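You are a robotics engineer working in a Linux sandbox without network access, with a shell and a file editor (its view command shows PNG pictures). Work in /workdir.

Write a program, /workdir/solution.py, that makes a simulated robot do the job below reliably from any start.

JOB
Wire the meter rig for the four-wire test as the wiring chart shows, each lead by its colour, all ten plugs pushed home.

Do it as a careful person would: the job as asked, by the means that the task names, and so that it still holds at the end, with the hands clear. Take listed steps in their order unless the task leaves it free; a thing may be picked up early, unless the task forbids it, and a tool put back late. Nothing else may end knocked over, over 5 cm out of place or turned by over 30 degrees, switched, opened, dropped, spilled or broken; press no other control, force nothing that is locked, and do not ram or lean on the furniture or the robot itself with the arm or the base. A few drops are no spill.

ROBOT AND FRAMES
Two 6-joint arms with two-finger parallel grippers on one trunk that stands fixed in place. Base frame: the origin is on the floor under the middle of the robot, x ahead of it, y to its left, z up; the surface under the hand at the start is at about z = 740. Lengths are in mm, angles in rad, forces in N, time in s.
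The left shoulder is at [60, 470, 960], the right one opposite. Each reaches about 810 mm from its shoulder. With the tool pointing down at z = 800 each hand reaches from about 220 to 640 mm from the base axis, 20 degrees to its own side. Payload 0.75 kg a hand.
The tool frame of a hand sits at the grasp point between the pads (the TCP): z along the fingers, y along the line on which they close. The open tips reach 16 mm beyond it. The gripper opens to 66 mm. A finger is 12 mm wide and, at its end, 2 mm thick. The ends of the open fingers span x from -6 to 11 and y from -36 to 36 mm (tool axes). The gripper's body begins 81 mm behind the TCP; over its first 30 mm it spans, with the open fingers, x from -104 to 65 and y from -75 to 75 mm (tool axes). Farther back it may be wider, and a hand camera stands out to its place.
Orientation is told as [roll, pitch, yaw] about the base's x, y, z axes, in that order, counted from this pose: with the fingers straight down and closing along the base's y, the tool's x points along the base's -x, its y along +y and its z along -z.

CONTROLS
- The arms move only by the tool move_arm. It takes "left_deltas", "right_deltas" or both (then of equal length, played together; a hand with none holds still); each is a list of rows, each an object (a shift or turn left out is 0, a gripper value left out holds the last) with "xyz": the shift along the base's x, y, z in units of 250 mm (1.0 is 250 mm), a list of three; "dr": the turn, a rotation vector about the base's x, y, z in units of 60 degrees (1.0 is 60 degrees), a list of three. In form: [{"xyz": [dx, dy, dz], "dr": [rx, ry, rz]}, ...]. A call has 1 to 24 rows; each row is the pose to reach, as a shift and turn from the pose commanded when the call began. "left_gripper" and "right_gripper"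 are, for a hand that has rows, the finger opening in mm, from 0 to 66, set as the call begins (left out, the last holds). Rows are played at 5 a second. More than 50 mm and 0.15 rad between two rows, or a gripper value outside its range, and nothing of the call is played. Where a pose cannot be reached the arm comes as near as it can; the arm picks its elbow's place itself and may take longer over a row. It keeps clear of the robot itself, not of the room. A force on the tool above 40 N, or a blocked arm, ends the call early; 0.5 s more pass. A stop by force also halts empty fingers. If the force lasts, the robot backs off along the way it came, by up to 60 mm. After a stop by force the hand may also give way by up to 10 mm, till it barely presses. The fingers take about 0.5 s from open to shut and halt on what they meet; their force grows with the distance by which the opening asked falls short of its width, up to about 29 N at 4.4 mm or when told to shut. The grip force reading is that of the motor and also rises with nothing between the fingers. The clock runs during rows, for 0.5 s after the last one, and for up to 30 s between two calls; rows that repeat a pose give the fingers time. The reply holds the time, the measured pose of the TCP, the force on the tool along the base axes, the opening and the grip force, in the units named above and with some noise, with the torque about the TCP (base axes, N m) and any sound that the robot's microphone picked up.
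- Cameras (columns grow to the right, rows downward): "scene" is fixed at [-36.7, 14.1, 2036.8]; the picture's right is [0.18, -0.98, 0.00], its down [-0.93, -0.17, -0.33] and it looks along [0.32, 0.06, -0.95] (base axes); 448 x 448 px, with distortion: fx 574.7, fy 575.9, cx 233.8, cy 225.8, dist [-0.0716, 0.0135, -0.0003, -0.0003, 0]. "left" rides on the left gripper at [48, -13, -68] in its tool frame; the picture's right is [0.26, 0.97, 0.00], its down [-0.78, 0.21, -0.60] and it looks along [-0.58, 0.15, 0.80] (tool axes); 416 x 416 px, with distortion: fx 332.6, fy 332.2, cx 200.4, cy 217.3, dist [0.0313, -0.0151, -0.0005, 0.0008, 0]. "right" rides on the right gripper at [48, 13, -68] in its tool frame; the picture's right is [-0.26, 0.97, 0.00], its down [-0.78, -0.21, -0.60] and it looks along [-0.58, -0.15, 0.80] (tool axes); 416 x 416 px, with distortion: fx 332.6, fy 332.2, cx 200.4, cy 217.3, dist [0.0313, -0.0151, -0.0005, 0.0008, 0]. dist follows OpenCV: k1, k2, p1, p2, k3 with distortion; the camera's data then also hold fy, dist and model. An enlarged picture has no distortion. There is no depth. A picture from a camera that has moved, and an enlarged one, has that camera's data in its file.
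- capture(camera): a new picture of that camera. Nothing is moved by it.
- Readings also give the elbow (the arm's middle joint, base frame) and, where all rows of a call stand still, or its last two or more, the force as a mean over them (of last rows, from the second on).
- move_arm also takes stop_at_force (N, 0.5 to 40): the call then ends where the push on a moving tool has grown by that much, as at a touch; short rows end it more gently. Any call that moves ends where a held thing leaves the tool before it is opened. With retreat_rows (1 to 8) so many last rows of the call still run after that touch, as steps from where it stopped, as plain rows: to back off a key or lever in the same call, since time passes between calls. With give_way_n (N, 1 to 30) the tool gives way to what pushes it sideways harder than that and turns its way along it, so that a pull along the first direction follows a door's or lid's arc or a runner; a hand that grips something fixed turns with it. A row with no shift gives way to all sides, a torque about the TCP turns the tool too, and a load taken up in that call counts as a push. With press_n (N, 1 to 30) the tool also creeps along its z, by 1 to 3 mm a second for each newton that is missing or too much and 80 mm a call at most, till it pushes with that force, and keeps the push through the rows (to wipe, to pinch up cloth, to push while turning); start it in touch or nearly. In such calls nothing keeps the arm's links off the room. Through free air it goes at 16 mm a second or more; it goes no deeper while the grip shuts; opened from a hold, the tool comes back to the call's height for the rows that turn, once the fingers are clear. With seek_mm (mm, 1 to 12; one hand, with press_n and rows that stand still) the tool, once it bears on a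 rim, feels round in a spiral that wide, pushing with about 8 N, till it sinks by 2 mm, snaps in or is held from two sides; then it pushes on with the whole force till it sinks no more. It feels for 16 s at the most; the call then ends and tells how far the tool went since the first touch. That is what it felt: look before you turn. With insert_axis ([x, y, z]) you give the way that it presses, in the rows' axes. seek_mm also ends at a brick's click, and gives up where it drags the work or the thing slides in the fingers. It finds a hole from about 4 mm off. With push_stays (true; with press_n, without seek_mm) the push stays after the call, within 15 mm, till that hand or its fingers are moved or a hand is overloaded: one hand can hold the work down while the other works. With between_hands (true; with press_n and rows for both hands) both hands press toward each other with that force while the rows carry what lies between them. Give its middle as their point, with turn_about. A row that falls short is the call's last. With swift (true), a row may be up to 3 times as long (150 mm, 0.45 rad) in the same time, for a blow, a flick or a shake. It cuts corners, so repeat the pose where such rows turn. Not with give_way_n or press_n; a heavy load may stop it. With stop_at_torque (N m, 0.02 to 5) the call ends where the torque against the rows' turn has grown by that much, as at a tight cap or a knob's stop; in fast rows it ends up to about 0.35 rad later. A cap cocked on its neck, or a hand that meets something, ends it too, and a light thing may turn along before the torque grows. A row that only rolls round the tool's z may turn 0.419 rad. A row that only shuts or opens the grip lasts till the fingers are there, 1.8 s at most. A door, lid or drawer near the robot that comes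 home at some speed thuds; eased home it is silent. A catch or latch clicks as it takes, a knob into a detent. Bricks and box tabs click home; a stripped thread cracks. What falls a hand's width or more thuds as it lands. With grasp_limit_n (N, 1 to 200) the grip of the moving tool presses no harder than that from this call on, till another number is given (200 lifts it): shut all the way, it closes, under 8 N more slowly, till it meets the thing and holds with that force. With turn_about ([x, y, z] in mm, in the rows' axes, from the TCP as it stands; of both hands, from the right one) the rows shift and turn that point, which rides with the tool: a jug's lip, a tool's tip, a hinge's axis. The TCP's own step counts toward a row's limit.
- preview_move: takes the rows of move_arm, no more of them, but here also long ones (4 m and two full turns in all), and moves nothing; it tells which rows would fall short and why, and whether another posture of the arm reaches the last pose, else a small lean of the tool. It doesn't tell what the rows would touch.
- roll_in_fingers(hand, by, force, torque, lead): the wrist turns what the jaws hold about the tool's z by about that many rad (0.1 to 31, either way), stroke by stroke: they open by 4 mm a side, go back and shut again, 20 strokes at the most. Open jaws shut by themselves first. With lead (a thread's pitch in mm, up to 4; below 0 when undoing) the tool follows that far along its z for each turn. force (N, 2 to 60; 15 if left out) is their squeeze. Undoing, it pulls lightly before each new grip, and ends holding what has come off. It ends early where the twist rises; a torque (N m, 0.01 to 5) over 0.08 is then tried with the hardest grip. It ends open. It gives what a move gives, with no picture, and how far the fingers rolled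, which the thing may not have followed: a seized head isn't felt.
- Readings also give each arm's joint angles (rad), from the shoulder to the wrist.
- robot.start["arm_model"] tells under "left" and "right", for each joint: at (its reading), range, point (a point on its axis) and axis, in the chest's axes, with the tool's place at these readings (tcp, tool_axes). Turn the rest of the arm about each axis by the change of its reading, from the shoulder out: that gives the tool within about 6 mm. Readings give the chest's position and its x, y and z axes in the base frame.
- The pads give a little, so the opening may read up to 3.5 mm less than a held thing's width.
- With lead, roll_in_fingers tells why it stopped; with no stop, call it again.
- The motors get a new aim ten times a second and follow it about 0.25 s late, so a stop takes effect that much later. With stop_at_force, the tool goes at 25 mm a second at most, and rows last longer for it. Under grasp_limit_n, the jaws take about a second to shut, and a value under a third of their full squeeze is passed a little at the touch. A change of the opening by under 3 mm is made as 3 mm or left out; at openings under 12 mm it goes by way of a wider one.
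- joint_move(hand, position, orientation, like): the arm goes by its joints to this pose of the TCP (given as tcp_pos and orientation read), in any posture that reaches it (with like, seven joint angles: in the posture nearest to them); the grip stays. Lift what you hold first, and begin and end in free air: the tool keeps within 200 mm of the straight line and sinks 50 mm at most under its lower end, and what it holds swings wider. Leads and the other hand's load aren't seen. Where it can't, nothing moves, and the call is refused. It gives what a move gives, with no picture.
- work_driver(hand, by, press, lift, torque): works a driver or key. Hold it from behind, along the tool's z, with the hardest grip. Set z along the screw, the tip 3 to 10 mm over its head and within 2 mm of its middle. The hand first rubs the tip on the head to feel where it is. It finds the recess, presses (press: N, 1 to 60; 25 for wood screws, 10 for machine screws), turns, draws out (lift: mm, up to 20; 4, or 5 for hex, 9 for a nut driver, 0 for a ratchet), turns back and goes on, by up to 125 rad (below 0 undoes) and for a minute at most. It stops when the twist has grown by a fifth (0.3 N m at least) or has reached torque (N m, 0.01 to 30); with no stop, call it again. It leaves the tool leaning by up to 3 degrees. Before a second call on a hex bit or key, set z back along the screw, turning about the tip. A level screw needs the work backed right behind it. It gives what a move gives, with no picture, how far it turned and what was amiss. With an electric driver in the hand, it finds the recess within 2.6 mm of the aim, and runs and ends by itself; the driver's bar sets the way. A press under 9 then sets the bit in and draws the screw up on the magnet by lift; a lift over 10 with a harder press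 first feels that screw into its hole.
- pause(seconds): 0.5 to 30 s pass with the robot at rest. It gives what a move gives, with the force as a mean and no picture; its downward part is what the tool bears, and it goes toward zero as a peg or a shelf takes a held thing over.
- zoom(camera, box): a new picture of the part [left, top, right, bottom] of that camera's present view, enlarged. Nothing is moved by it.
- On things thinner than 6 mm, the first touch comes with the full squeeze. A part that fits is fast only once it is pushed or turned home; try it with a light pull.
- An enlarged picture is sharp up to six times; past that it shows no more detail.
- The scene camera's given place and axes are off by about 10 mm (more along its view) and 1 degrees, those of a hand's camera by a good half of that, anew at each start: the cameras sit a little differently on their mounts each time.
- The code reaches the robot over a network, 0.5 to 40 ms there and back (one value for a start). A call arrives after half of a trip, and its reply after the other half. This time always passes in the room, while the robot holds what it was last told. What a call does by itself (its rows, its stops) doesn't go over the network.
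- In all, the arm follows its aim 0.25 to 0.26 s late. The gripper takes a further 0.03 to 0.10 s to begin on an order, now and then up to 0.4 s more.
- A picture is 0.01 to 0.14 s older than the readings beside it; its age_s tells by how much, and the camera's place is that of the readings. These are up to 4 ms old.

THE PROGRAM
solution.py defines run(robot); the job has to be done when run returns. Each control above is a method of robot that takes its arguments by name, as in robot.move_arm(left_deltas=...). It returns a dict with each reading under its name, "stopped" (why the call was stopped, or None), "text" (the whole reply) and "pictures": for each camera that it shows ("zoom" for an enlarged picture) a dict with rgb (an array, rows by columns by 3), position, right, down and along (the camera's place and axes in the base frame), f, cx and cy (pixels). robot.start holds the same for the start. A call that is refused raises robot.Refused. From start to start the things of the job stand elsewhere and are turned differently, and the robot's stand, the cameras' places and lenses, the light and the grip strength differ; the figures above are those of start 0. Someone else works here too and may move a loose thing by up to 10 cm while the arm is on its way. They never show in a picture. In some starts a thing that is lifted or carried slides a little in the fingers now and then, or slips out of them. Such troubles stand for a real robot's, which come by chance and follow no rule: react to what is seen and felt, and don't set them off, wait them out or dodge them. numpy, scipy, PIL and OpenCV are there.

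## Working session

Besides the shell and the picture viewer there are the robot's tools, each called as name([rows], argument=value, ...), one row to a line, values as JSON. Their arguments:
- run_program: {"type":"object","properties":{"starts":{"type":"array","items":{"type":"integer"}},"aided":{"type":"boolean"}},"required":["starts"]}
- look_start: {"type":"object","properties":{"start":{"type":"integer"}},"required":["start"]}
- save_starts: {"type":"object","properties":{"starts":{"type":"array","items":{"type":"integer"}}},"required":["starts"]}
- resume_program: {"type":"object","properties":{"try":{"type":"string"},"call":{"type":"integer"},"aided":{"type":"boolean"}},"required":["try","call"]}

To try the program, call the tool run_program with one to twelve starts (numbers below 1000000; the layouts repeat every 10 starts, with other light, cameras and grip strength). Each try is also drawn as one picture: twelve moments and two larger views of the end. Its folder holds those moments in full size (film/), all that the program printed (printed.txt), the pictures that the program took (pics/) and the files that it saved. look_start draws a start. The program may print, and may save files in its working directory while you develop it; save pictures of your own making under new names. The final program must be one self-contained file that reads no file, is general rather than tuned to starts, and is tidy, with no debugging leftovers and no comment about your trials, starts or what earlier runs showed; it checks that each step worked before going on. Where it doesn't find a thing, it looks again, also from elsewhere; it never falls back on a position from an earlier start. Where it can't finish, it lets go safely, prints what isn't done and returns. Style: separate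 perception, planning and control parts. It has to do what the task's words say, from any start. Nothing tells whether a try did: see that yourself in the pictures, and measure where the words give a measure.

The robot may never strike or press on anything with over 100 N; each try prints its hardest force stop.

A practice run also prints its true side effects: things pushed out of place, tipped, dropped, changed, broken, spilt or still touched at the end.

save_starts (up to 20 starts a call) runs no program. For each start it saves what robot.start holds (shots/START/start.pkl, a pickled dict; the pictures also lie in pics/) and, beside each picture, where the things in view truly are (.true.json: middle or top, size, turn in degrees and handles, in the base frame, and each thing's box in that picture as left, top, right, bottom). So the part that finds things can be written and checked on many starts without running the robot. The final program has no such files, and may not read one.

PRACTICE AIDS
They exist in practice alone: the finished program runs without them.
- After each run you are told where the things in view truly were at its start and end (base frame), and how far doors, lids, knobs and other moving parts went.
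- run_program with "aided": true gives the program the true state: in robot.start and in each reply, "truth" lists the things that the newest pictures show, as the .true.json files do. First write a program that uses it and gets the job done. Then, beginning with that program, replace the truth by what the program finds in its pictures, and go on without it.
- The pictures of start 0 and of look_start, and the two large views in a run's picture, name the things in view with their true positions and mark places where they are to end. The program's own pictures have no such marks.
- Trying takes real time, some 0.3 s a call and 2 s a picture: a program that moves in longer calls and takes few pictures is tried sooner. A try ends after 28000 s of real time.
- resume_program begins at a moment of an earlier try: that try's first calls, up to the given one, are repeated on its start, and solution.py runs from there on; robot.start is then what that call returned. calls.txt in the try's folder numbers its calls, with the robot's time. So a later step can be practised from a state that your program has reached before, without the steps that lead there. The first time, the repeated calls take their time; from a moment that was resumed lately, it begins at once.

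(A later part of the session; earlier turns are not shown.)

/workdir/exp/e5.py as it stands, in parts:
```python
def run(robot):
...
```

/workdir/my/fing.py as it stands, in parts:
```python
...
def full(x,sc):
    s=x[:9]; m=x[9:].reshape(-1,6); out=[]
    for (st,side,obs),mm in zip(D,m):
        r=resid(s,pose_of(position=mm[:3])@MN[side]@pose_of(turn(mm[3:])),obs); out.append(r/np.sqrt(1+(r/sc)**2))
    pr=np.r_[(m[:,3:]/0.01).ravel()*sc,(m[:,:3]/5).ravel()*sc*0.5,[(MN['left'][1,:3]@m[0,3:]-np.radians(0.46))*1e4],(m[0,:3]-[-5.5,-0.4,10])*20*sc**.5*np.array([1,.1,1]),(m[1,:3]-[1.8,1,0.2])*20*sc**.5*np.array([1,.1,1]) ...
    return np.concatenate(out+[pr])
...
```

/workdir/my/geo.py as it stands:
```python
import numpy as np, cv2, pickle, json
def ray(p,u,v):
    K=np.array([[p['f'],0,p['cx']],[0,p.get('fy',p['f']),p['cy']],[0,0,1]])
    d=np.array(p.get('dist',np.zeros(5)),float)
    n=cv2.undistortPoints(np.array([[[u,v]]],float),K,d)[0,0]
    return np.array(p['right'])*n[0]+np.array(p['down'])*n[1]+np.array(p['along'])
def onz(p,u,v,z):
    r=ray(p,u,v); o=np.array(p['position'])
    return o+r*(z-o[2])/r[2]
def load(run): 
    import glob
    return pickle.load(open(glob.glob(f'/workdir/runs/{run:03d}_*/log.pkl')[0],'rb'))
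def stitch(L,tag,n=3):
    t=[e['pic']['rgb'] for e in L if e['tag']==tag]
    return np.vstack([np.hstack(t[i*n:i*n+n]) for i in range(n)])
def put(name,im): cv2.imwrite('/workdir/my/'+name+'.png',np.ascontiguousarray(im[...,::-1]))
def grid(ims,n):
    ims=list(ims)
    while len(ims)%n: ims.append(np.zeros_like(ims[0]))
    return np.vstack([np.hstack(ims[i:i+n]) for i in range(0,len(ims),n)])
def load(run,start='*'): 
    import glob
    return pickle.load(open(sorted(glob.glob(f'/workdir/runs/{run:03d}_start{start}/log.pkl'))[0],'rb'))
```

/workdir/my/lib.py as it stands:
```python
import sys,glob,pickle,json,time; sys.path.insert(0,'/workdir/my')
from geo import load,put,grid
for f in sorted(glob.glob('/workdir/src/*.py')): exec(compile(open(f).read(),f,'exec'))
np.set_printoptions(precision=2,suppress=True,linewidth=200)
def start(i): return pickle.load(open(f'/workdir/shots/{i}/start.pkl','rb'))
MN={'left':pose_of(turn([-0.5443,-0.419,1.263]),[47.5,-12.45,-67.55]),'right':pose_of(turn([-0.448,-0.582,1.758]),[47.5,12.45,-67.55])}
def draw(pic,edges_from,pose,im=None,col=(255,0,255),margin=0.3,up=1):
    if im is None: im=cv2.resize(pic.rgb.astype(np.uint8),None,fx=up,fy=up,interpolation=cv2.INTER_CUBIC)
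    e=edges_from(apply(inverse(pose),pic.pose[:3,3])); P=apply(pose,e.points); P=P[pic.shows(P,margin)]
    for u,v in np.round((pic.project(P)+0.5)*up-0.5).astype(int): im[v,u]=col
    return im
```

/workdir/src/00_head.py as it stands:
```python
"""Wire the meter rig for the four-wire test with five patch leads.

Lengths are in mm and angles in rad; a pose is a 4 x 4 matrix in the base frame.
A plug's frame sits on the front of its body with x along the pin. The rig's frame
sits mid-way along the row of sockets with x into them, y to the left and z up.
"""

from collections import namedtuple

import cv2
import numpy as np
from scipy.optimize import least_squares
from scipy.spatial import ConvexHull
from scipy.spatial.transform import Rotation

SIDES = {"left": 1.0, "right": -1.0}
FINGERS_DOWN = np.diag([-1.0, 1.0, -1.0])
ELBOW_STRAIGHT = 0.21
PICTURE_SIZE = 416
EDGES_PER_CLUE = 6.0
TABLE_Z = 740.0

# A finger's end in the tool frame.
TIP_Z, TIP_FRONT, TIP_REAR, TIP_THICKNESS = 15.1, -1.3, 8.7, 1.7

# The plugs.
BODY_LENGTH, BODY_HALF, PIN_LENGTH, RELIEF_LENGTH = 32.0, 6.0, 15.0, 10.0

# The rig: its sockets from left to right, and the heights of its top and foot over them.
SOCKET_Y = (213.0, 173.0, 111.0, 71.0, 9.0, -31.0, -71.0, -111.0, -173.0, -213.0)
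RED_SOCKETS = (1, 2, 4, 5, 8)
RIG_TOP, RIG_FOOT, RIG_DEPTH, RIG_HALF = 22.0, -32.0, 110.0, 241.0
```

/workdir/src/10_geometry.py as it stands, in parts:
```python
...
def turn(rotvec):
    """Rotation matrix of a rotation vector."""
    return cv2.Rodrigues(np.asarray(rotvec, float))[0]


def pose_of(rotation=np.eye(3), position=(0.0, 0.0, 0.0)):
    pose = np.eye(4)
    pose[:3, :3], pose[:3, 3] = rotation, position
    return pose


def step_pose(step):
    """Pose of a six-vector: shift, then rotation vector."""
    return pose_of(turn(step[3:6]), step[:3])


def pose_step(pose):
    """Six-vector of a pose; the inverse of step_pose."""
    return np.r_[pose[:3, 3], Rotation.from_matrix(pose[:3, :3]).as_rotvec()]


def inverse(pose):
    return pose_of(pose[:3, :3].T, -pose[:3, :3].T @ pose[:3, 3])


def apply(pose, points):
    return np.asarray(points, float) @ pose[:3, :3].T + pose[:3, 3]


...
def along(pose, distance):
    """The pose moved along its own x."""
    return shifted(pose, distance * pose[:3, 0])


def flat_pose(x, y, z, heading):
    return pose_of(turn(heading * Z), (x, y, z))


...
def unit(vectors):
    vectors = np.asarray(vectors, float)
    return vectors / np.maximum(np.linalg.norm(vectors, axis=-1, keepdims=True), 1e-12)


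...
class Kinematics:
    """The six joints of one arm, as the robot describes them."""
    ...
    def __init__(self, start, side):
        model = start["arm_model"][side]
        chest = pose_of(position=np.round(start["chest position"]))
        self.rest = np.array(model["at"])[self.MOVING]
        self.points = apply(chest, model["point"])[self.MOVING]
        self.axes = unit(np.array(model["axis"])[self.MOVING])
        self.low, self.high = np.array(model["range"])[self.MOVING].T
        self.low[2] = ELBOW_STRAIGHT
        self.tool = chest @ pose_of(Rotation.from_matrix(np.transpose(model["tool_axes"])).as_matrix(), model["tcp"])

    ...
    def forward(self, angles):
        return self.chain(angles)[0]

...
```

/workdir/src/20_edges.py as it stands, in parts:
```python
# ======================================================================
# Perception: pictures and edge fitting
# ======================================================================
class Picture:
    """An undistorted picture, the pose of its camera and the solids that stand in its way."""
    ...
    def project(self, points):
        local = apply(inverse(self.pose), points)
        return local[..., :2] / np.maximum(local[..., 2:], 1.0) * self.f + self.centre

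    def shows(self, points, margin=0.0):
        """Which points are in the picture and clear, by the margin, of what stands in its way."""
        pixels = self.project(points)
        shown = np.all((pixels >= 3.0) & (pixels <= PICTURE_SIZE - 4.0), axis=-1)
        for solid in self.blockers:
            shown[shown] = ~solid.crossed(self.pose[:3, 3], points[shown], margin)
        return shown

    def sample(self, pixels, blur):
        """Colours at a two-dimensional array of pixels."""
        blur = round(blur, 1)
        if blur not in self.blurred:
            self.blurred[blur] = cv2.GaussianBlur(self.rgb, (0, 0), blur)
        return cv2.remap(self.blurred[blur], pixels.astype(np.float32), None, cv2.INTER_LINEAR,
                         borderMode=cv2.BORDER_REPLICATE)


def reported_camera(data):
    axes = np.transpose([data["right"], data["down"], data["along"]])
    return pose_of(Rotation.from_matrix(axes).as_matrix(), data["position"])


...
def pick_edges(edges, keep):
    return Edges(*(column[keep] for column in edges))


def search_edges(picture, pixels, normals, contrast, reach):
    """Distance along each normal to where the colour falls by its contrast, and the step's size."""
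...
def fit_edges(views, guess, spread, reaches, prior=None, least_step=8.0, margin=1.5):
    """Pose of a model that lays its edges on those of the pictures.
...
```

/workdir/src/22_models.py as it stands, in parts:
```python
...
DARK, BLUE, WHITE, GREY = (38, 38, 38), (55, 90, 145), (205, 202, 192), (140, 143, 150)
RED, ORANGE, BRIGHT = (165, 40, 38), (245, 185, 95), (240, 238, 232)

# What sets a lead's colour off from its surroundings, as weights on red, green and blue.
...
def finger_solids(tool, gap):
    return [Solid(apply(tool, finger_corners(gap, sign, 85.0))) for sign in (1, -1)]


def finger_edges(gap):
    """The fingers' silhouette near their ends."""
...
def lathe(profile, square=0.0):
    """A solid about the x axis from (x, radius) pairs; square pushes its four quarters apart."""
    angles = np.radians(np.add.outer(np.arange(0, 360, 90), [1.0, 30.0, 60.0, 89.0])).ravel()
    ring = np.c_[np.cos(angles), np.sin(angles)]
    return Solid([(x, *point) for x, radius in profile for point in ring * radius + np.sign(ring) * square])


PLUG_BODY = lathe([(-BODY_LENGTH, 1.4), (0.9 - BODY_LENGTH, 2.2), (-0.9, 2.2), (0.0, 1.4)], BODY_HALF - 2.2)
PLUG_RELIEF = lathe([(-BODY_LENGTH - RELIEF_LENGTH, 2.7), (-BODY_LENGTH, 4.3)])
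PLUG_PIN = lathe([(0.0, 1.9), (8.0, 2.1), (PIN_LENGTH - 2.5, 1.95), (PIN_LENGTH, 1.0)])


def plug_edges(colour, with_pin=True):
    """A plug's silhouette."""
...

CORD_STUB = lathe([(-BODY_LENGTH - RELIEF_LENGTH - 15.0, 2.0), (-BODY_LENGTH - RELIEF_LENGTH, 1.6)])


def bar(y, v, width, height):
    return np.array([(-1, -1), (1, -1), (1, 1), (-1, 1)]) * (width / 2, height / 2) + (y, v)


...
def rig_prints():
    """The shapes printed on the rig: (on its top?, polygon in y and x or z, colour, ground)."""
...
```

View /workdir/my/a.png

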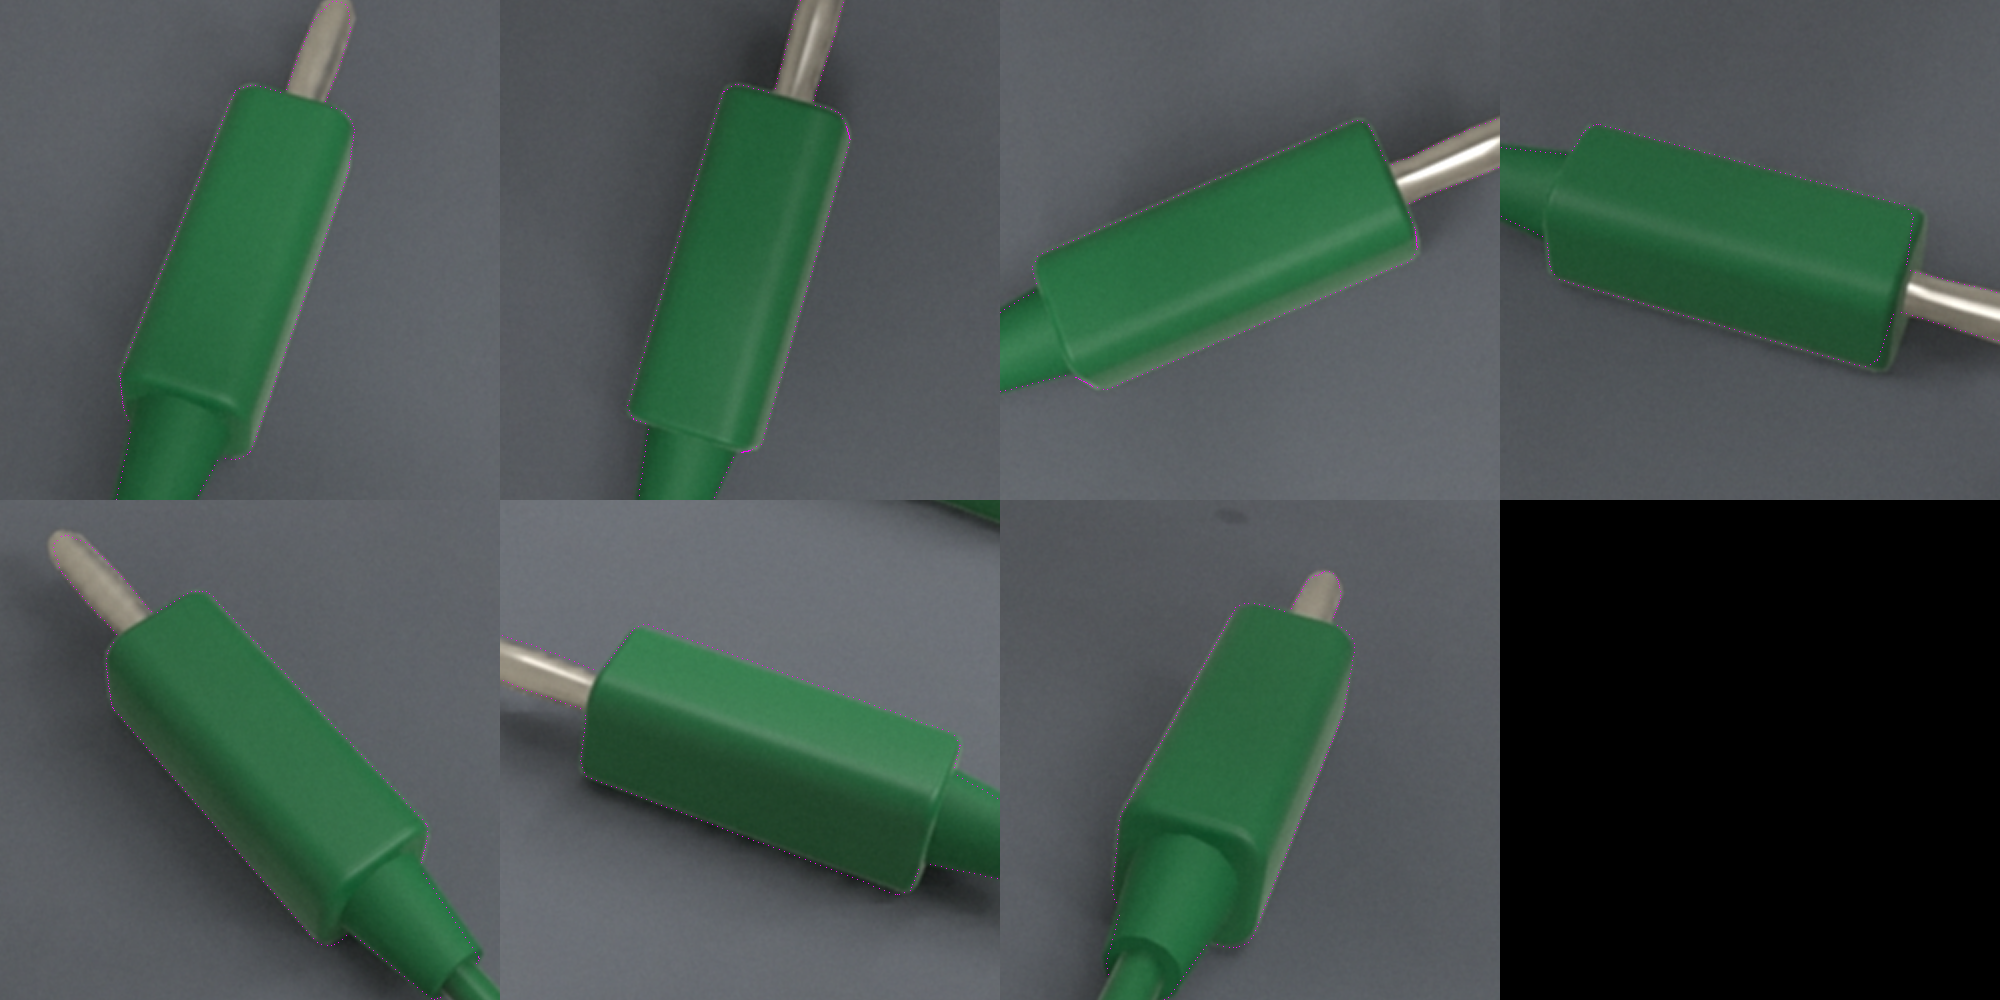

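```bash
cd /workdir && cat > my/t_plug2.py <<'E'
exec(open('my/lib.py').read())
L=load(7,0); s=start(0); K=Kinematics(s,'left')
off=np.radians([-0.91,0,-0.16,1.16,2.21,2.34]); M=pose_of(position=[-5.4,-.7,10.2])@MN['left']; M[:3,:3]=turn(np.radians([0,0.4,0.1]))@M[:3,:3]
h=np.radians(18); g=along(flat_pose(416,347,746,h),28.5-15)@pose_of(position=[-5,4.7,0.5])
pics=[]
for e in L:
    if e['tag'][0]=='p' and e['tag'][-1]=='z':
        tool=K.forward(e['q'][K.MOVING]+off); pics.append(Picture(e['pic'],tool@M,finger_solids(tool,66)))
def solids(x):
    Lb,rc,ch,rl,r1,r2,pl,p0,p1,p2,p3=x
    return [lathe([(-Lb,rc-ch),(ch-Lb,rc),(-ch,rc),(0,rc-ch)],6-rc),lathe([(-Lb-rl,r2),(-Lb,r1)]),lathe([(0,p0),(8,p1),(pl-2.5,p2),(pl,p3)])]
x=np.array([32,2.2,.85,10,4.3,2.7,15,1.9,2.1,1.95,1.0]); poses=[g.copy() for p in pics]
for it in range(5):
    PLUG_BODY,PLUG_RELIEF,PLUG_PIN=solids(x)
    obs=[]
    for k,p in enumerate(pics):
        if it==0: poses[k]=fit_edges([(p,plug_edges('green'))],poses[k],[3,3,.3,.01,.01,.2],[3,1.5,0.8,0.5]).pose
        pose=poses[k]; e=plug_edges('green')(apply(inverse(pose),p.pose[:3,3])); e=pick_edges(e,p.shows(apply(pose,e.points),2))
        px=p.project(apply(pose,e.points)); run=unit(p.project(apply(pose,e.points+0.01*e.tangents))-px); n=np.c_[run[:,1],-run[:,0]]
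        n*=np.sign(np.sum(n*(p.project(apply(pose,e.points+0.01*e.outward))-px),1))[:,None]
        m,st=search_edges(p,px,n,e.contrast,5); ok=st>10
        part=np.where(e.contrast[:,0]>0,2,np.where(e.points[:,0]<-x[0]-0.05,1,0))
        obs.append(((px+m[:,None]*n)[ok],part[ok]))
    def res(v):
        S=solids(v[:11]); out=[]
        for k,p in enumerate(pics):
            d=v[11+6*k:17+6*k]; pose=poses[k]@step_pose(d)
            for j in range(3):
                q=obs[k][0][obs[k][1]==j]
                eq=ConvexHull(p.project(apply(pose,S[j].corners))).equations
                out.append((q@eq[:,:2].T+eq[:,2]).max(1))
            out.append(pose_step(inverse(g)@pose)/[.5,.5,.5,.01,.01,.01])
        return np.concatenate(out)
    r=least_squares(res,np.r_[x,np.zeros(42)],loss='cauchy',f_scale=.5,x_scale=np.r_[np.ones(11),np.tile([1,1,1,.01,.01,.01],7)],max_nfev=6)
    x=r.x[:11]; poses=[P@step_pose(r.x[11+6*k:17+6*k]) for k,P in enumerate(poses)]
    print(x,np.median(np.abs(r.fun)))
for P in poses: print(pose_step(inverse(g)@P)*[1,1,1,57,57,57])
E
time python3 my/t_plug2.py
```

```text
[32.    2.63  0.79 10.68  4.54  2.81 15.73  1.78  2.14  2.03  1.74] 0.28483647937518697
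[31.93  2.71  0.73 10.35  4.5   2.92 15.71  1.78  2.14  2.03  1.63] 0.29227931833335674
[31.93  2.7   0.73 10.34  4.49  2.91 15.71  1.78  2.14  2.04  1.63] 0.2655426949122841
[31.8   2.82  0.65 10.22  4.46  2.94 16.    1.77  2.14  2.04  1.45] 0.20620005417794118
[31.94  2.82  0.62 10.19  4.44  2.99 16.44  1.79  2.14  2.05  1.16] 0.19156369521931538
[ 0.02  0.04 -0.29  0.22  0.09 -0.11]
[-0.15  0.36 -0.93 -0.21  0.    0.06]
[ 0.45 -0.17  0.16 -1.1   0.1   0.11]
[-0.33  0.86 -0.5   0.14  0.12  0.06]
[-0.47 -0.11 -0.1   0.57  0.29 -0.3 ]
[-0.3   0.08  0.02 -0.12  0.6  -0.61]
[ 0.16  0.47  0.12 -0.23 -0.23 -0.06]
real	0m3.959s
user	0m5.485s
sys	0m0.116s
```

```bash
cd /workdir && python3 - <<'E'
import re
s=open('src/22_models.py').read()
s=s.replace('''PLUG_BODY = lathe([(-BODY_LENGTH, 1.4), (0.9 - BODY_LENGTH, 2.2), (-0.9, 2.2), (0.0, 1.4)], BODY_HALF - 2.2)
PLUG_RELIEF = lathe([(-BODY_LENGTH - RELIEF_LENGTH, 2.7), (-BODY_LENGTH, 4.3)])
PLUG_PIN = lathe([(0.0, 1.9), (8.0, 2.1), (PIN_LENGTH - 2.5, 1.95), (PIN_LENGTH, 1.0)])
''','''PLUG_BODY = lathe([(-BODY_LENGTH, 2.3), (0.6 - BODY_LENGTH, 2.9), (-0.6, 2.9), (0.0, 2.3)], BODY_HALF - 2.9)
PLUG_RELIEF = lathe([(-PLUG_LENGTH, 3.0), (-BODY_LENGTH, 4.47)])
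PLUG_PIN = lathe([(0.0, 1.8), (8.0, 2.14), (PIN_LENGTH - 2.5, 2.05), (PIN_LENGTH, 1.1)])
CORD_STUB = lathe([(-PLUG_LENGTH - 15.0, 2.0), (-PLUG_LENGTH, 1.6)])
''')
s=s.replace('''CORD_STUB = lathe([(-BODY_LENGTH - RELIEF_LENGTH - 15.0, 2.0), (-BODY_LENGTH - RELIEF_LENGTH, 1.6)])


''','')
open('src/22_models.py','w').write(s)
s=open('src/00_head.py').read()
s=s.replace("BODY_LENGTH, BODY_HALF, PIN_LENGTH, RELIEF_LENGTH = 32.0, 6.0, 15.0, 10.0","BODY_LENGTH, BODY_HALF, PIN_LENGTH, PLUG_LENGTH = 32.0, 6.0, 16.5, 42.0")
open('src/00_head.py','w').write(s)
E
cat > my/t_starts.py <<'E'
exec(open('my/lib.py').read())
ims=[]
for i in range(10):
    s=start(i)
    for side in ('left','right'):
        ims.append(cv2.resize(s['pictures'][side]['rgb'][::-1,::-1],None,fx=.75,fy=.75,interpolation=cv2.INTER_AREA))
put('a',grid(ims,6))
print({k:v for k,v in s['pictures']['left'].items() if k!='rgb'}); print(s['arm_model']['left']); print(s['arm_model']['right'])
E
python3 my/t_starts.py
```

```text
{'position': array([ 261.9,  158.3, 1120.6]), 'right': array([-0.25,  0.97,  0.01]), 'down': array([0.78, 0.2 , 0.59]), 'along': array([ 0.57,  0.16, -0.81]), 'f': 332.6, 'cx': 200.4, 'cy': 217.3, 'fy': 332.2, 'dist': array([ 0.03, -0.02, -0.  ,  0.  ,  0.  ]), 'model': 'radial', 'age_s': 0.031}
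{'at': [0.87511, 0.10804, 0.0, 1.46049, 0.00314, 1.58947, 0.87144], 'range': [[-3.05433, 3.05433], [-1.81514, 1.22173], [0.0, 0.0], [0.03491, 3.10669], [-3.05433, 3.05433], [-1.8326, 2.19911], [-3.05433, 3.05433]], 'point': [[60.0, 470.0, -48.0], [60.0, 470.0, 0.0], [60.0, 470.0, 0.0], [118.7, 399.7, 291.8], [246.8, 246.2, 292.3], [310.9, 169.4, 292.5], [309.6, 170.5, 187.8]], 'axis': [[0.0, 0.0, -1.0], [0.7677, 0.6409, 0.0], [0.0, 0.0, 0.0], [0.7677, 0.6409, 0.0], [-0.6409, 0.7677, -0.0023], [0.7677, 0.6409, -0.0032], [0.013, -0.0106, 0.9999]], 'slides': [False, False, False, False, False, False, False], 'tcp': [308.4, 171.5, 92.8], 'tool_axes': [[-0.9999, 0.003, 0.0122], [0.0031, 0.9999, 0.0105], [-0.0122, 0.0106, -0.9999]]}
{'at': [1.05872, 0.29618, 0.0, 1.12574, 0.00017, 1.73521, 1.05418], 'range': [[-3.05433, 3.05433], [-1.81514, 1.22173], [0.0, 0.0], [0.03491, 3.10669], [-3.05433, 3.05433], [-1.8326, 2.19911], [-3.05433, 3.05433]], 'point': [[60.0, -470.0, -48.1], [60.0, -470.0, 0.0], [60.0, -470.0, 0.0], [130.8, -344.0, 269.6], [227.7, -171.6, 299.2], [276.2, -85.4, 314.0], [275.3, -86.8, 209.3]], 'axis': [[0.0, 0.0, 1.0], [-0.8718, 0.4899, 0.0], [0.0, 0.0, 0.0], [-0.8718, 0.4899, 0.0], [0.4845, 0.8621, 0.1483], [-0.8718, 0.4899, 0.0001], [-0.0078, -0.0135, -0.9999]], 'slides': [False, False, False, False, False, False, False], 'tcp': [274.7, -88.1, 114.3], 'tool_axes': [[-1.0, -0.0038, 0.007], [-0.0039, 0.9999, -0.0135], [-0.007, -0.0135, -0.9999]]}
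```

View /workdir/my/a.png

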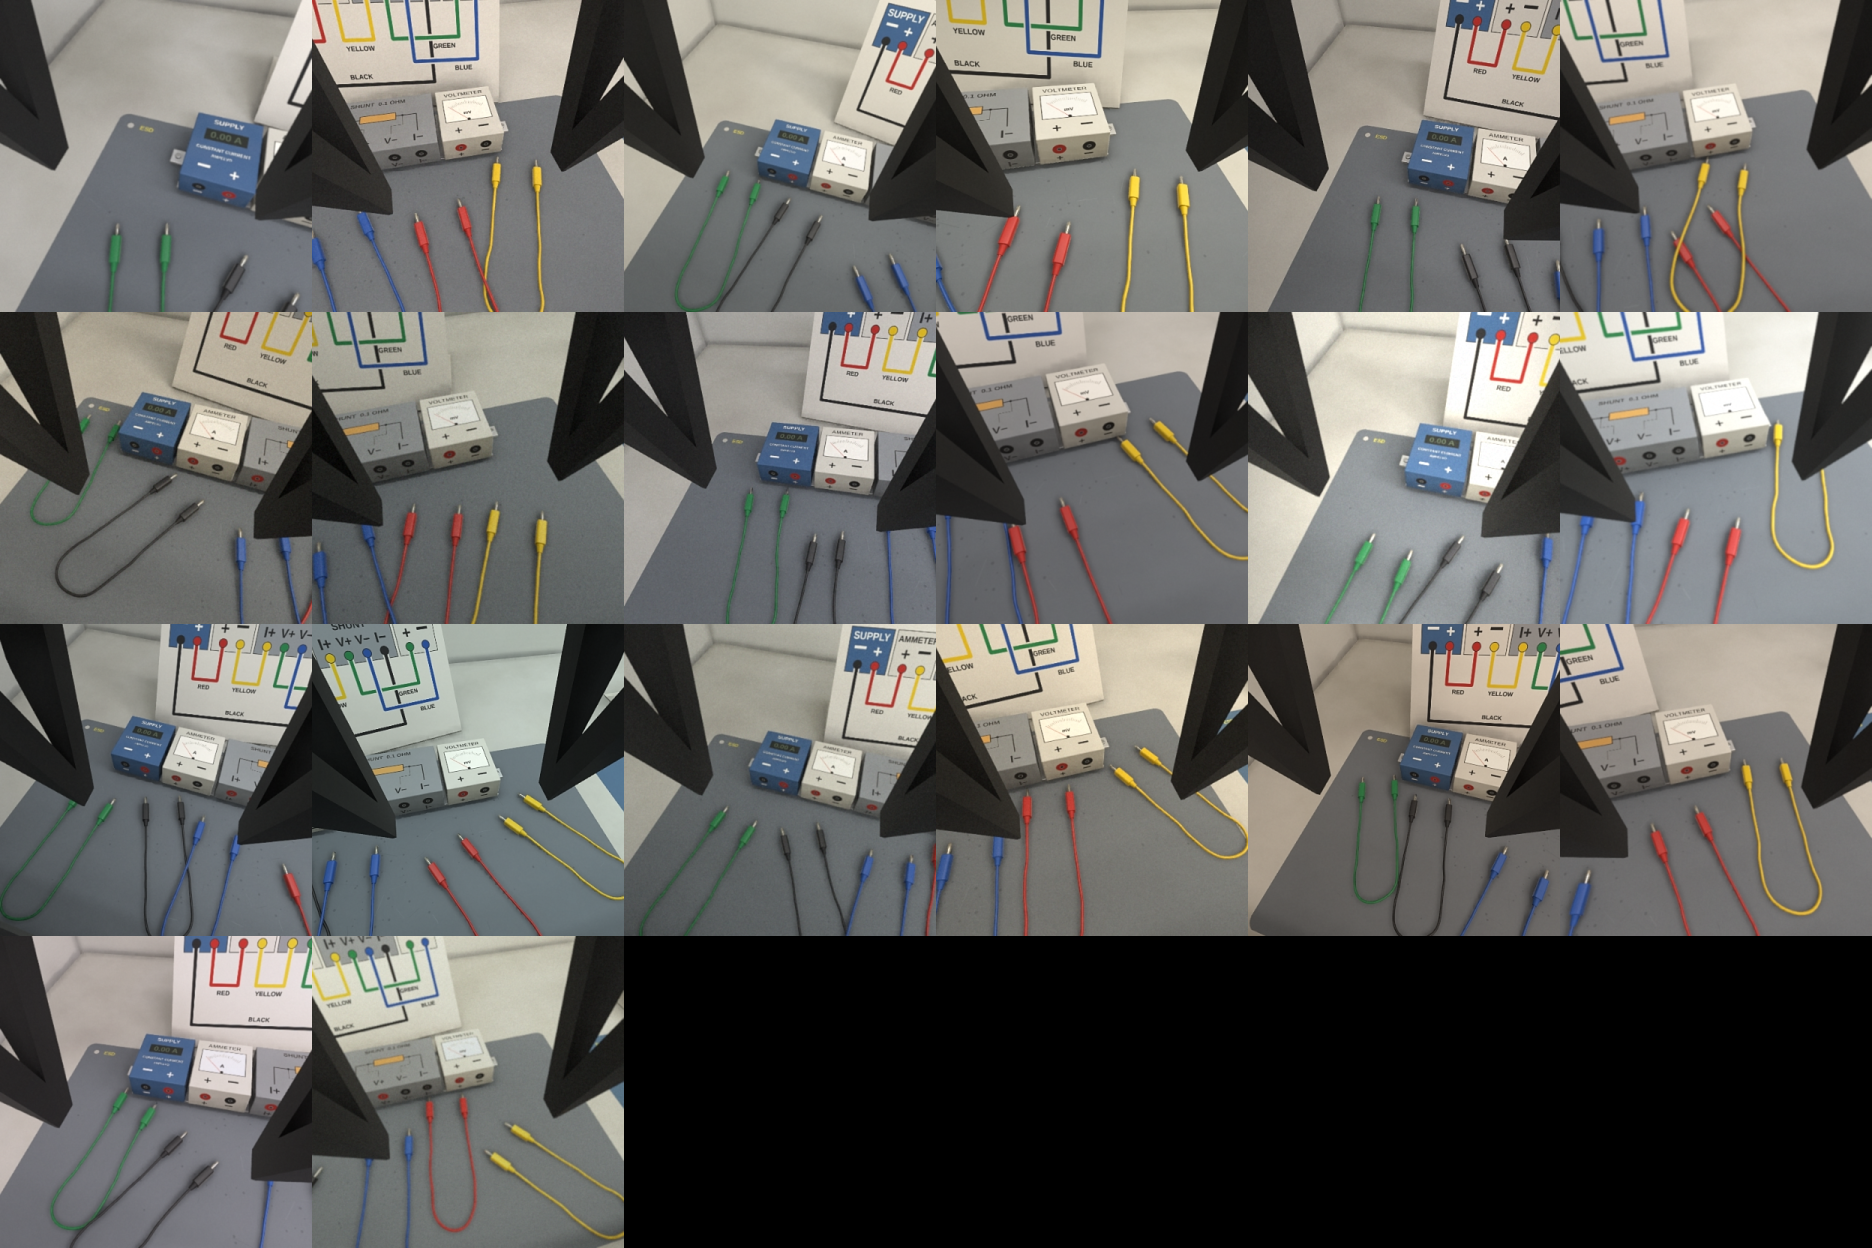

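```bash
cd /workdir && cat > src/24_rig.py <<'E'
# ======================================================================
# Perception: finding the rig
# ======================================================================


def rig_patches(spacing=9):
    """Points on the rig's top, on its front and on the mat before it, with their rough colours."""
    points, colours = [], []
    for on_top, (low, high) in ((True, (0, RIG_DEPTH)), (False, (RIG_FOOT, RIG_TOP))):
        canvas = np.zeros((int(high - low), int(2 * RIG_HALF), 3), np.uint8)
        shapes = [(bar(y, 0.0, width, 999.0), colour) for y, width, colour in RIG_BOXES]
        shapes += sorted(((polygon, colour) for top, polygon, colour, _ in rig_prints() if top == on_top),
                         key=lambda shape: -np.ptp(shape[0], axis=0).prod())
        for polygon, colour in shapes:
            cv2.fillPoly(canvas, [np.int32(np.round(polygon + (RIG_HALF, -low)))], colour)
        canvas = cv2.blur(canvas, (spacing, spacing)) * (1.0 if on_top else 0.75)
        v, y = np.mgrid[spacing // 2:len(canvas):spacing, spacing // 2:canvas.shape[1]:spacing].reshape(2, -1)
        level = np.full(len(y), RIG_TOP if on_top else 0.0)
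        points.append(np.c_[v + low, y - RIG_HALF, level] if on_top else np.c_[level, y - RIG_HALF, v + low])
        colours.append(canvas[v, y])
    x, y = np.mgrid[-40:0:2 * spacing, -RIG_HALF - 40:RIG_HALF + 40:spacing].reshape(2, -1)
    points.append(np.c_[x, y, np.full(len(x), RIG_FOOT)])
    colours.append(np.tile(MAT, (len(x), 1)))
    return np.vstack(points), np.vstack(colours).astype(np.float32)


def tones(colours):
    """Brightness and two stressed colour differences."""
    return colours @ np.float32([[0.33, 1.0, -0.5], [0.33, -1.0, -0.5], [0.33, 0.0, 1.0]])


class RigSearch:
    """Finds the rig in one picture by the colours of its boxes."""

    def __init__(self, picture):
        self.picture = picture
        self.points, colours = rig_patches()
        self.tones = tones(colours)
        self.clear = picture.clear_map()

    def likeness(self, poses):
        """Correlation of the picture with the rig at each pose, lessened where little of it shows."""
        pixels = self.picture.project(self.points @ poses[:, :3, :3].transpose(0, 2, 1) + poses[:, None, :3, 3])
        seen = tones(self.picture.sample(pixels, 3.0))
        weight = cv2.remap(self.clear, pixels.astype(np.float32), None, cv2.INTER_NEAREST)[..., None]
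        count = weight.sum(1, keepdims=True) + 1.0
        seen, known = (weight * (t - (weight * t).sum(1, keepdims=True) / count) for t in (seen, self.tones))
        match = (seen * known).sum((1, 2)) / np.sqrt((seen ** 2).sum((1, 2)) * (known ** 2).sum((1, 2)) + 1.0)
        return match * np.minimum(count.ravel() / (0.35 * len(self.points)), 1.0)

    def polish(self, pose):
        """The likest pose nearby, found by ever smaller steps."""
        middle = apply(inverse(pose), self.picture.pose[:3, 3]) * Y
        for size in (8.0, 4.0, 2.0):
            steps = np.vstack([np.zeros(6), np.eye(6), -np.eye(6)]) * size / (1, 1, 1, 150, 150, 150)
            moves = np.array([pose_of(position=middle) @ step_pose(s) @ pose_of(position=-middle) for s in steps])
            for _ in range(8):
                best = np.argmax(self.likeness(pose @ moves))
                pose = pose @ moves[best]
                if best == 0:
                    break
        return pose

    def candidates(self, count=3):
        poses, scores = [], []
        for heading in np.radians(np.arange(-24, 25, 8)):
            for x in np.arange(400.0, 700.0, 14.0):
                row = np.array([flat_pose(x, y, SOCKET_Z, heading) for y in np.arange(-210.0, 211.0, 14.0)])
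                poses.extend(row)
                scores.extend(self.likeness(row))
        chosen = []
        for index in np.argsort(scores)[::-1]:
            if all(np.linalg.norm(poses[index][:3, 3] - other[:3, 3]) > 50.0 for other in chosen):
                chosen.append(poses[index])
                yield self.polish(poses[index])
            if len(chosen) == count:
                return


def fit_rig(pictures, guess, doubt):
    """Fit of the rig's prints, starting within doubt mm of the guess; None if they do not agree."""
    reaches = [reach for reach in (16.0, 11.0, 7.0, 4.5, 3.0) if reach <= doubt] + [2.0, 1.2, 0.7]
    spread = np.r_[np.full(3, 2.0 * doubt), np.full(3, doubt / 100.0)]
    fit = fit_edges([(picture, rig_edges) for picture in pictures], guess, spread, reaches, margin=2.5)
    return fit if fit.found >= 100 and fit.share >= 0.6 else None


def find_rig(overview, details):
    for guess in RigSearch(overview).candidates():
        fit = fit_rig(details, guess, 7.0)
        if fit:
            return fit
    return None
E
python3 - <<'E'
s=open('/workdir/src/00_head.py').read()
s+="SOCKET_Z = TABLE_Z - RIG_FOOT\n"
open('/workdir/src/00_head.py','w').write(s)
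s=open('/workdir/src/22_models.py').read()
s=s.replace("RED, ORANGE, BRIGHT = (165, 40, 38), (245, 185, 95), (240, 238, 232)\n","RED, ORANGE, BRIGHT, MAT = (165, 40, 38), (245, 185, 95), (240, 238, 232), (100, 104, 112)\nRIG_BOXES = ((193.0, 96.0, BLUE), (91.0, 96.0, WHITE), (-51.0, 176.0, GREY), (-193.0, 96.0, WHITE))\n")
open('/workdir/src/22_models.py','w').write(s)
s=open('/workdir/src/20_edges.py').read()
s=s.replace('''    def sample(self, pixels, blur):''','''    def clear_map(self, step=4):
        """One for each pixel that looks past the fingers, else zero."""
        pixels = np.stack(np.meshgrid(*[np.arange(step / 2, PICTURE_SIZE, step)] * 2), axis=-1)
        sight = np.concatenate([(pixels - self.centre) / self.f, np.ones_like(pixels[..., :1])], axis=-1)
        clear = self.shows(apply(self.pose, 200.0 * sight), 2.5).astype(np.float32)
        return cv2.resize(clear, (PICTURE_SIZE, PICTURE_SIZE), interpolation=cv2.INTER_NEAREST)

    def sample(self, pixels, blur):''')
open('/workdir/src/20_edges.py','w').write(s)
E
cat > my/t_search.py <<'E'
exec(open('my/lib.py').read())
ims=[]
for i in range(20):
    s=start(i)
    for side in ('left','right'):
        d=dict(s['pictures'][side]); Km=np.array([[d['f'],0,d['cx']],[0,d['fy'],d['cy']],[0,0,1]]); K2=Km.copy(); K2[1,1]=d['f']
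        d['rgb']=cv2.undistort(d['rgb'],Km,d['dist'],None,K2)
        cam=reported_camera(d); tool=cam@inverse(MN[side])
        f=fit_edges([(Picture(d,np.eye(4)),finger_edges(66))],inverse(MN[side]),[8,8,8,.012,.012,.012],[14,10,6,4,2,1,0.6,0.4,0.4])
        cam=tool@inverse(f.pose)
        p=Picture(d,cam,finger_solids(tool,66))
        t0=time.time(); R=RigSearch(p); C=list(R.candidates()); sc=R.likeness(np.array(C)); t1=time.time()-t0
        r=fit_edges([(p,rig_edges)],C[0],[14,14,14,.07,.07,.07],[7,4.5,3,2,1.2,.7],margin=2.5)
        print(i,side,'fing',f.found,round(f.share,2),inverse(f.pose)[:3,3]-MN[side][:3,3],sc,r.found,round(r.share,2),pose_step(r.pose)*[1,1,1,57,57,57],round(t1,2))
        if i<10: ims.append(cv2.resize(draw(p,rig_edges,r.pose)[::-1,::-1],None,fx=.75,fy=.75,interpolation=cv2.INTER_AREA))
put('a',grid(ims,6))
E
python3 my/t_search.py
```

```text
0 left fing 248 0.98 [-5.28 -0.97 10.42] [0.53 0.55 0.55] 317 0.97 [512.12  44.01 778.96   0.03  -2.19  -3.14] 0.82
0 right fing 296 1.0 [ 2.1   2.13 -2.74] [0.92 0.8  0.92] 904 0.95 [529.39  34.88 774.83  -0.94  -1.64  -4.3 ] 0.81
1 left fing 285 0.99 [-1.49 -2.33 -0.93] [0.9  0.87 0.9 ] 843 0.9 [501.04 118.02 767.38   1.34   0.88  -2.59] 0.69
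1 right fing 271 0.99 [-2.04  2.24  4.44] [0.8  0.73 0.81] 663 0.93 [507.78 107.22 778.35   3.27   2.77  -3.19] 0.76
2 left fing 268 0.98 [-6.89  2.71  0.51] [0.93 0.88 0.93] 691 0.98 [510.97  38.39 783.1   -2.55   0.05   0.04] 0.8
2 right fing 280 1.0 [0.21 2.73 2.78] [0.89 0.78 0.89] 720 0.76 [534.47  42.69 783.28  -1.17  -5.39  -1.98] 0.67
3 left fing 289 1.0 [-1.36  2.37 -2.94] [0.9  0.9  0.71] 957 0.93 [506.5   45.17 773.56   0.62  -0.61  -4.71] 0.78
3 right fing 284 0.99 [ 1.75 -0.34  0.82] [0.91 0.89 0.91] 753 0.84 [515.55  39.7  768.84  -1.42  -0.61  -0.52] 0.79
4 left fing 295 1.0 [ 1.5   0.9  -3.44] [0.92 0.92 0.88] 908 0.97 [502.81  37.18 779.52  -4.45   1.51   2.4 ] 0.79
4 right fing 286 0.99 [ 0.55  4.8  -0.38] [0.9  0.88 0.78] 678 0.82 [519.4   53.3  776.5   -1.55  -3.74   1.33] 0.76
5 left fing 309 1.0 [-0.5  -3.6  -9.17] [0.77 0.76 0.71] 536 0.98 [511.16  41.75 783.71  -2.27   0.01  -0.28] 0.7
5 right fing 300 1.0 [ 4.61 -0.64 -3.65] [0.9  0.74 0.89] 834 0.82 [518.57  39.41 769.96  -0.5   -0.75  -2.17] 0.69
6 left fing 323 1.0 [  4.46  -1.36 -13.97] [0.89 0.89 0.89] 1051 0.99 [465.37  48.8  773.91   1.6   -1.    -3.59] 0.72
6 right fing 326 1.0 [  7.3    1.18 -13.27] [0.9  0.9  0.88] 857 0.94 [453.93  58.79 773.83   1.43   0.71  -0.8 ] 0.79
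7 left fing 286 1.0 [1.93 1.83 1.24] [0.92 0.92 0.87] 915 0.89 [505.23  54.08 775.36  -0.1    0.1   -3.14] 0.79
7 right fing 310 1.0 [ 3.28  3.28 -8.  ] [0.82 0.77 0.83] 653 0.9 [516.38  58.19 774.6   -1.38  -2.87   1.38] 0.65
8 left fing 300 0.99 [ 2.41 -3.86 -4.16] [0.94 0.93 0.9 ] 708 0.96 [504.93  20.31 788.98  -3.55  -1.19  -3.38] 0.74
8 right fing 275 1.0 [-5.32 -0.83  1.45] [0.9  0.89 0.8 ] 706 0.82 [513.46  67.23 782.1    0.8   -2.9    1.46] 0.82
9 left fing 267 1.0 [-9.19  0.58  2.64] [0.92 0.91 0.88] 938 0.94 [508.68  39.91 781.38  -3.59   0.13   1.13] 0.72
9 right fing 305 1.0 [ 0.72 -0.76 -8.32] [0.87 0.87 0.87] 737 0.7 [508.41  44.09 766.35  -1.81  -2.94  -0.  ] 0.72
10 left fing 285 1.0 [ 4.18 -3.9   4.64] [0.94 0.91 0.93] 579 0.87 [513.29  38.81 782.85  -1.32  -2.74  -3.62] 0.76
10 right fing 266 1.0 [-10.45  -0.51   1.03] [0.89 0.75 0.88] 878 0.75 [529.29  29.29 775.06   0.11  -0.27  -3.98] 0.76
11 left fing 295 0.98 [ 2.9  -2.62 -2.86] [0.48 0.43 0.41] 242 0.93 [493.26 109.16 761.58   1.82   2.45  -2.14] 0.77
11 right fing 271 0.99 [-4.19  0.38  2.23] [0.78 0.78 0.8 ] 111 0.16 [446.45  94.06 778.43  -1.45  19.41  12.58] 0.79
12 left fing 281 0.99 [-2.19 -0.02 -0.25] [0.92 0.92 0.92] 723 0.98 [511.74  41.44 780.83  -2.28   0.04   0.41] 0.72
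12 right fing 282 1.0 [ 3.   -4.1   3.15] [0.83 0.76 0.83] 937 0.87 [537.34  44.08 788.39  -0.08  -5.3   -1.54] 0.68
13 left fing 285 0.99 [ 4.65 -1.95  3.58] [0.92 0.9  0.91] 597 0.86 [501.7   47.94 772.58   0.31  -0.23  -4.66] 0.73
13 right fing 262 1.0 [-5.54 -1.59  6.76] [0.91 0.88 0.9 ] 653 0.68 [513.56  38.74 769.61   0.16  -2.01   0.56] 0.72
14 left fing 289 1.0 [ 4.75  4.45 -1.52] [0.91 0.92 0.9 ] 1014 0.97 [503.97  39.7  777.04  -4.18   1.4    2.84] 0.72
14 right fing 289 1.0 [4.75 7.22 3.45] [0.75 0.73 0.75] 183 0.25 [466.27   6.14 772.25  10.65  -2.42  26.66] 0.65
15 left fing 278 0.99 [-5.38 -2.39 -0.06] [0.94 0.92 0.94] 683 0.95 [511.19  42.02 782.57  -2.51  -0.42  -0.36] 0.71
15 right fing 259 0.97 [-5.5   5.1   5.79] [0.75 0.73 0.7 ] 579 0.88 [522.75  43.12 766.38  -1.69  -0.26  -2.85] 0.67
16 left fing 297 0.99 [10.87  3.18 -1.08] [0.92 0.92 0.84] 1034 0.99 [461.01  52.82 772.13   1.62  -0.52  -3.4 ] 0.68
16 right fing 292 1.0 [-2.33  0.97 -4.52] [0.9  0.88 0.88] 870 0.97 [451.62  59.02 775.17   1.72   1.04  -0.48] 0.77
17 left fing 302 0.96 [ 6.66 -5.67 -7.15] [0.65 0.61 0.51] 406 0.96 [498.47  54.9  768.73   1.02   0.84  -2.76] 0.67
17 right fing 298 0.97 [10.25 -4.98 -5.33] [0.75 0.83 0.69] 223 0.29 [437.27   2.73 825.97  21.85  -6.84  27.75] 0.68
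18 left fing 310 1.0 [ 2.79 -1.75 -8.32] [0.65 0.56 0.6 ] 380 0.87 [511.3   29.63 779.94  -1.02  -1.74  -2.22] 0.67
18 right fing 312 0.99 [11.29  1.03 -4.28] [0.88 0.88 0.87] 787 0.92 [518.42  67.49 780.62   0.67  -2.77   1.24] 0.73
19 left fing 271 1.0 [-6.21 -3.58  3.83] [0.91 0.91 0.89] 867 0.93 [507.3   36.92 784.62  -3.95   0.23   0.58] 0.73
19 right fing 296 0.97 [ 3.43  5.73 -5.75] [0.88 0.87 0.87] 627 0.77 [508.45  46.61 771.47   0.24  -0.44   1.  ] 0.69
```

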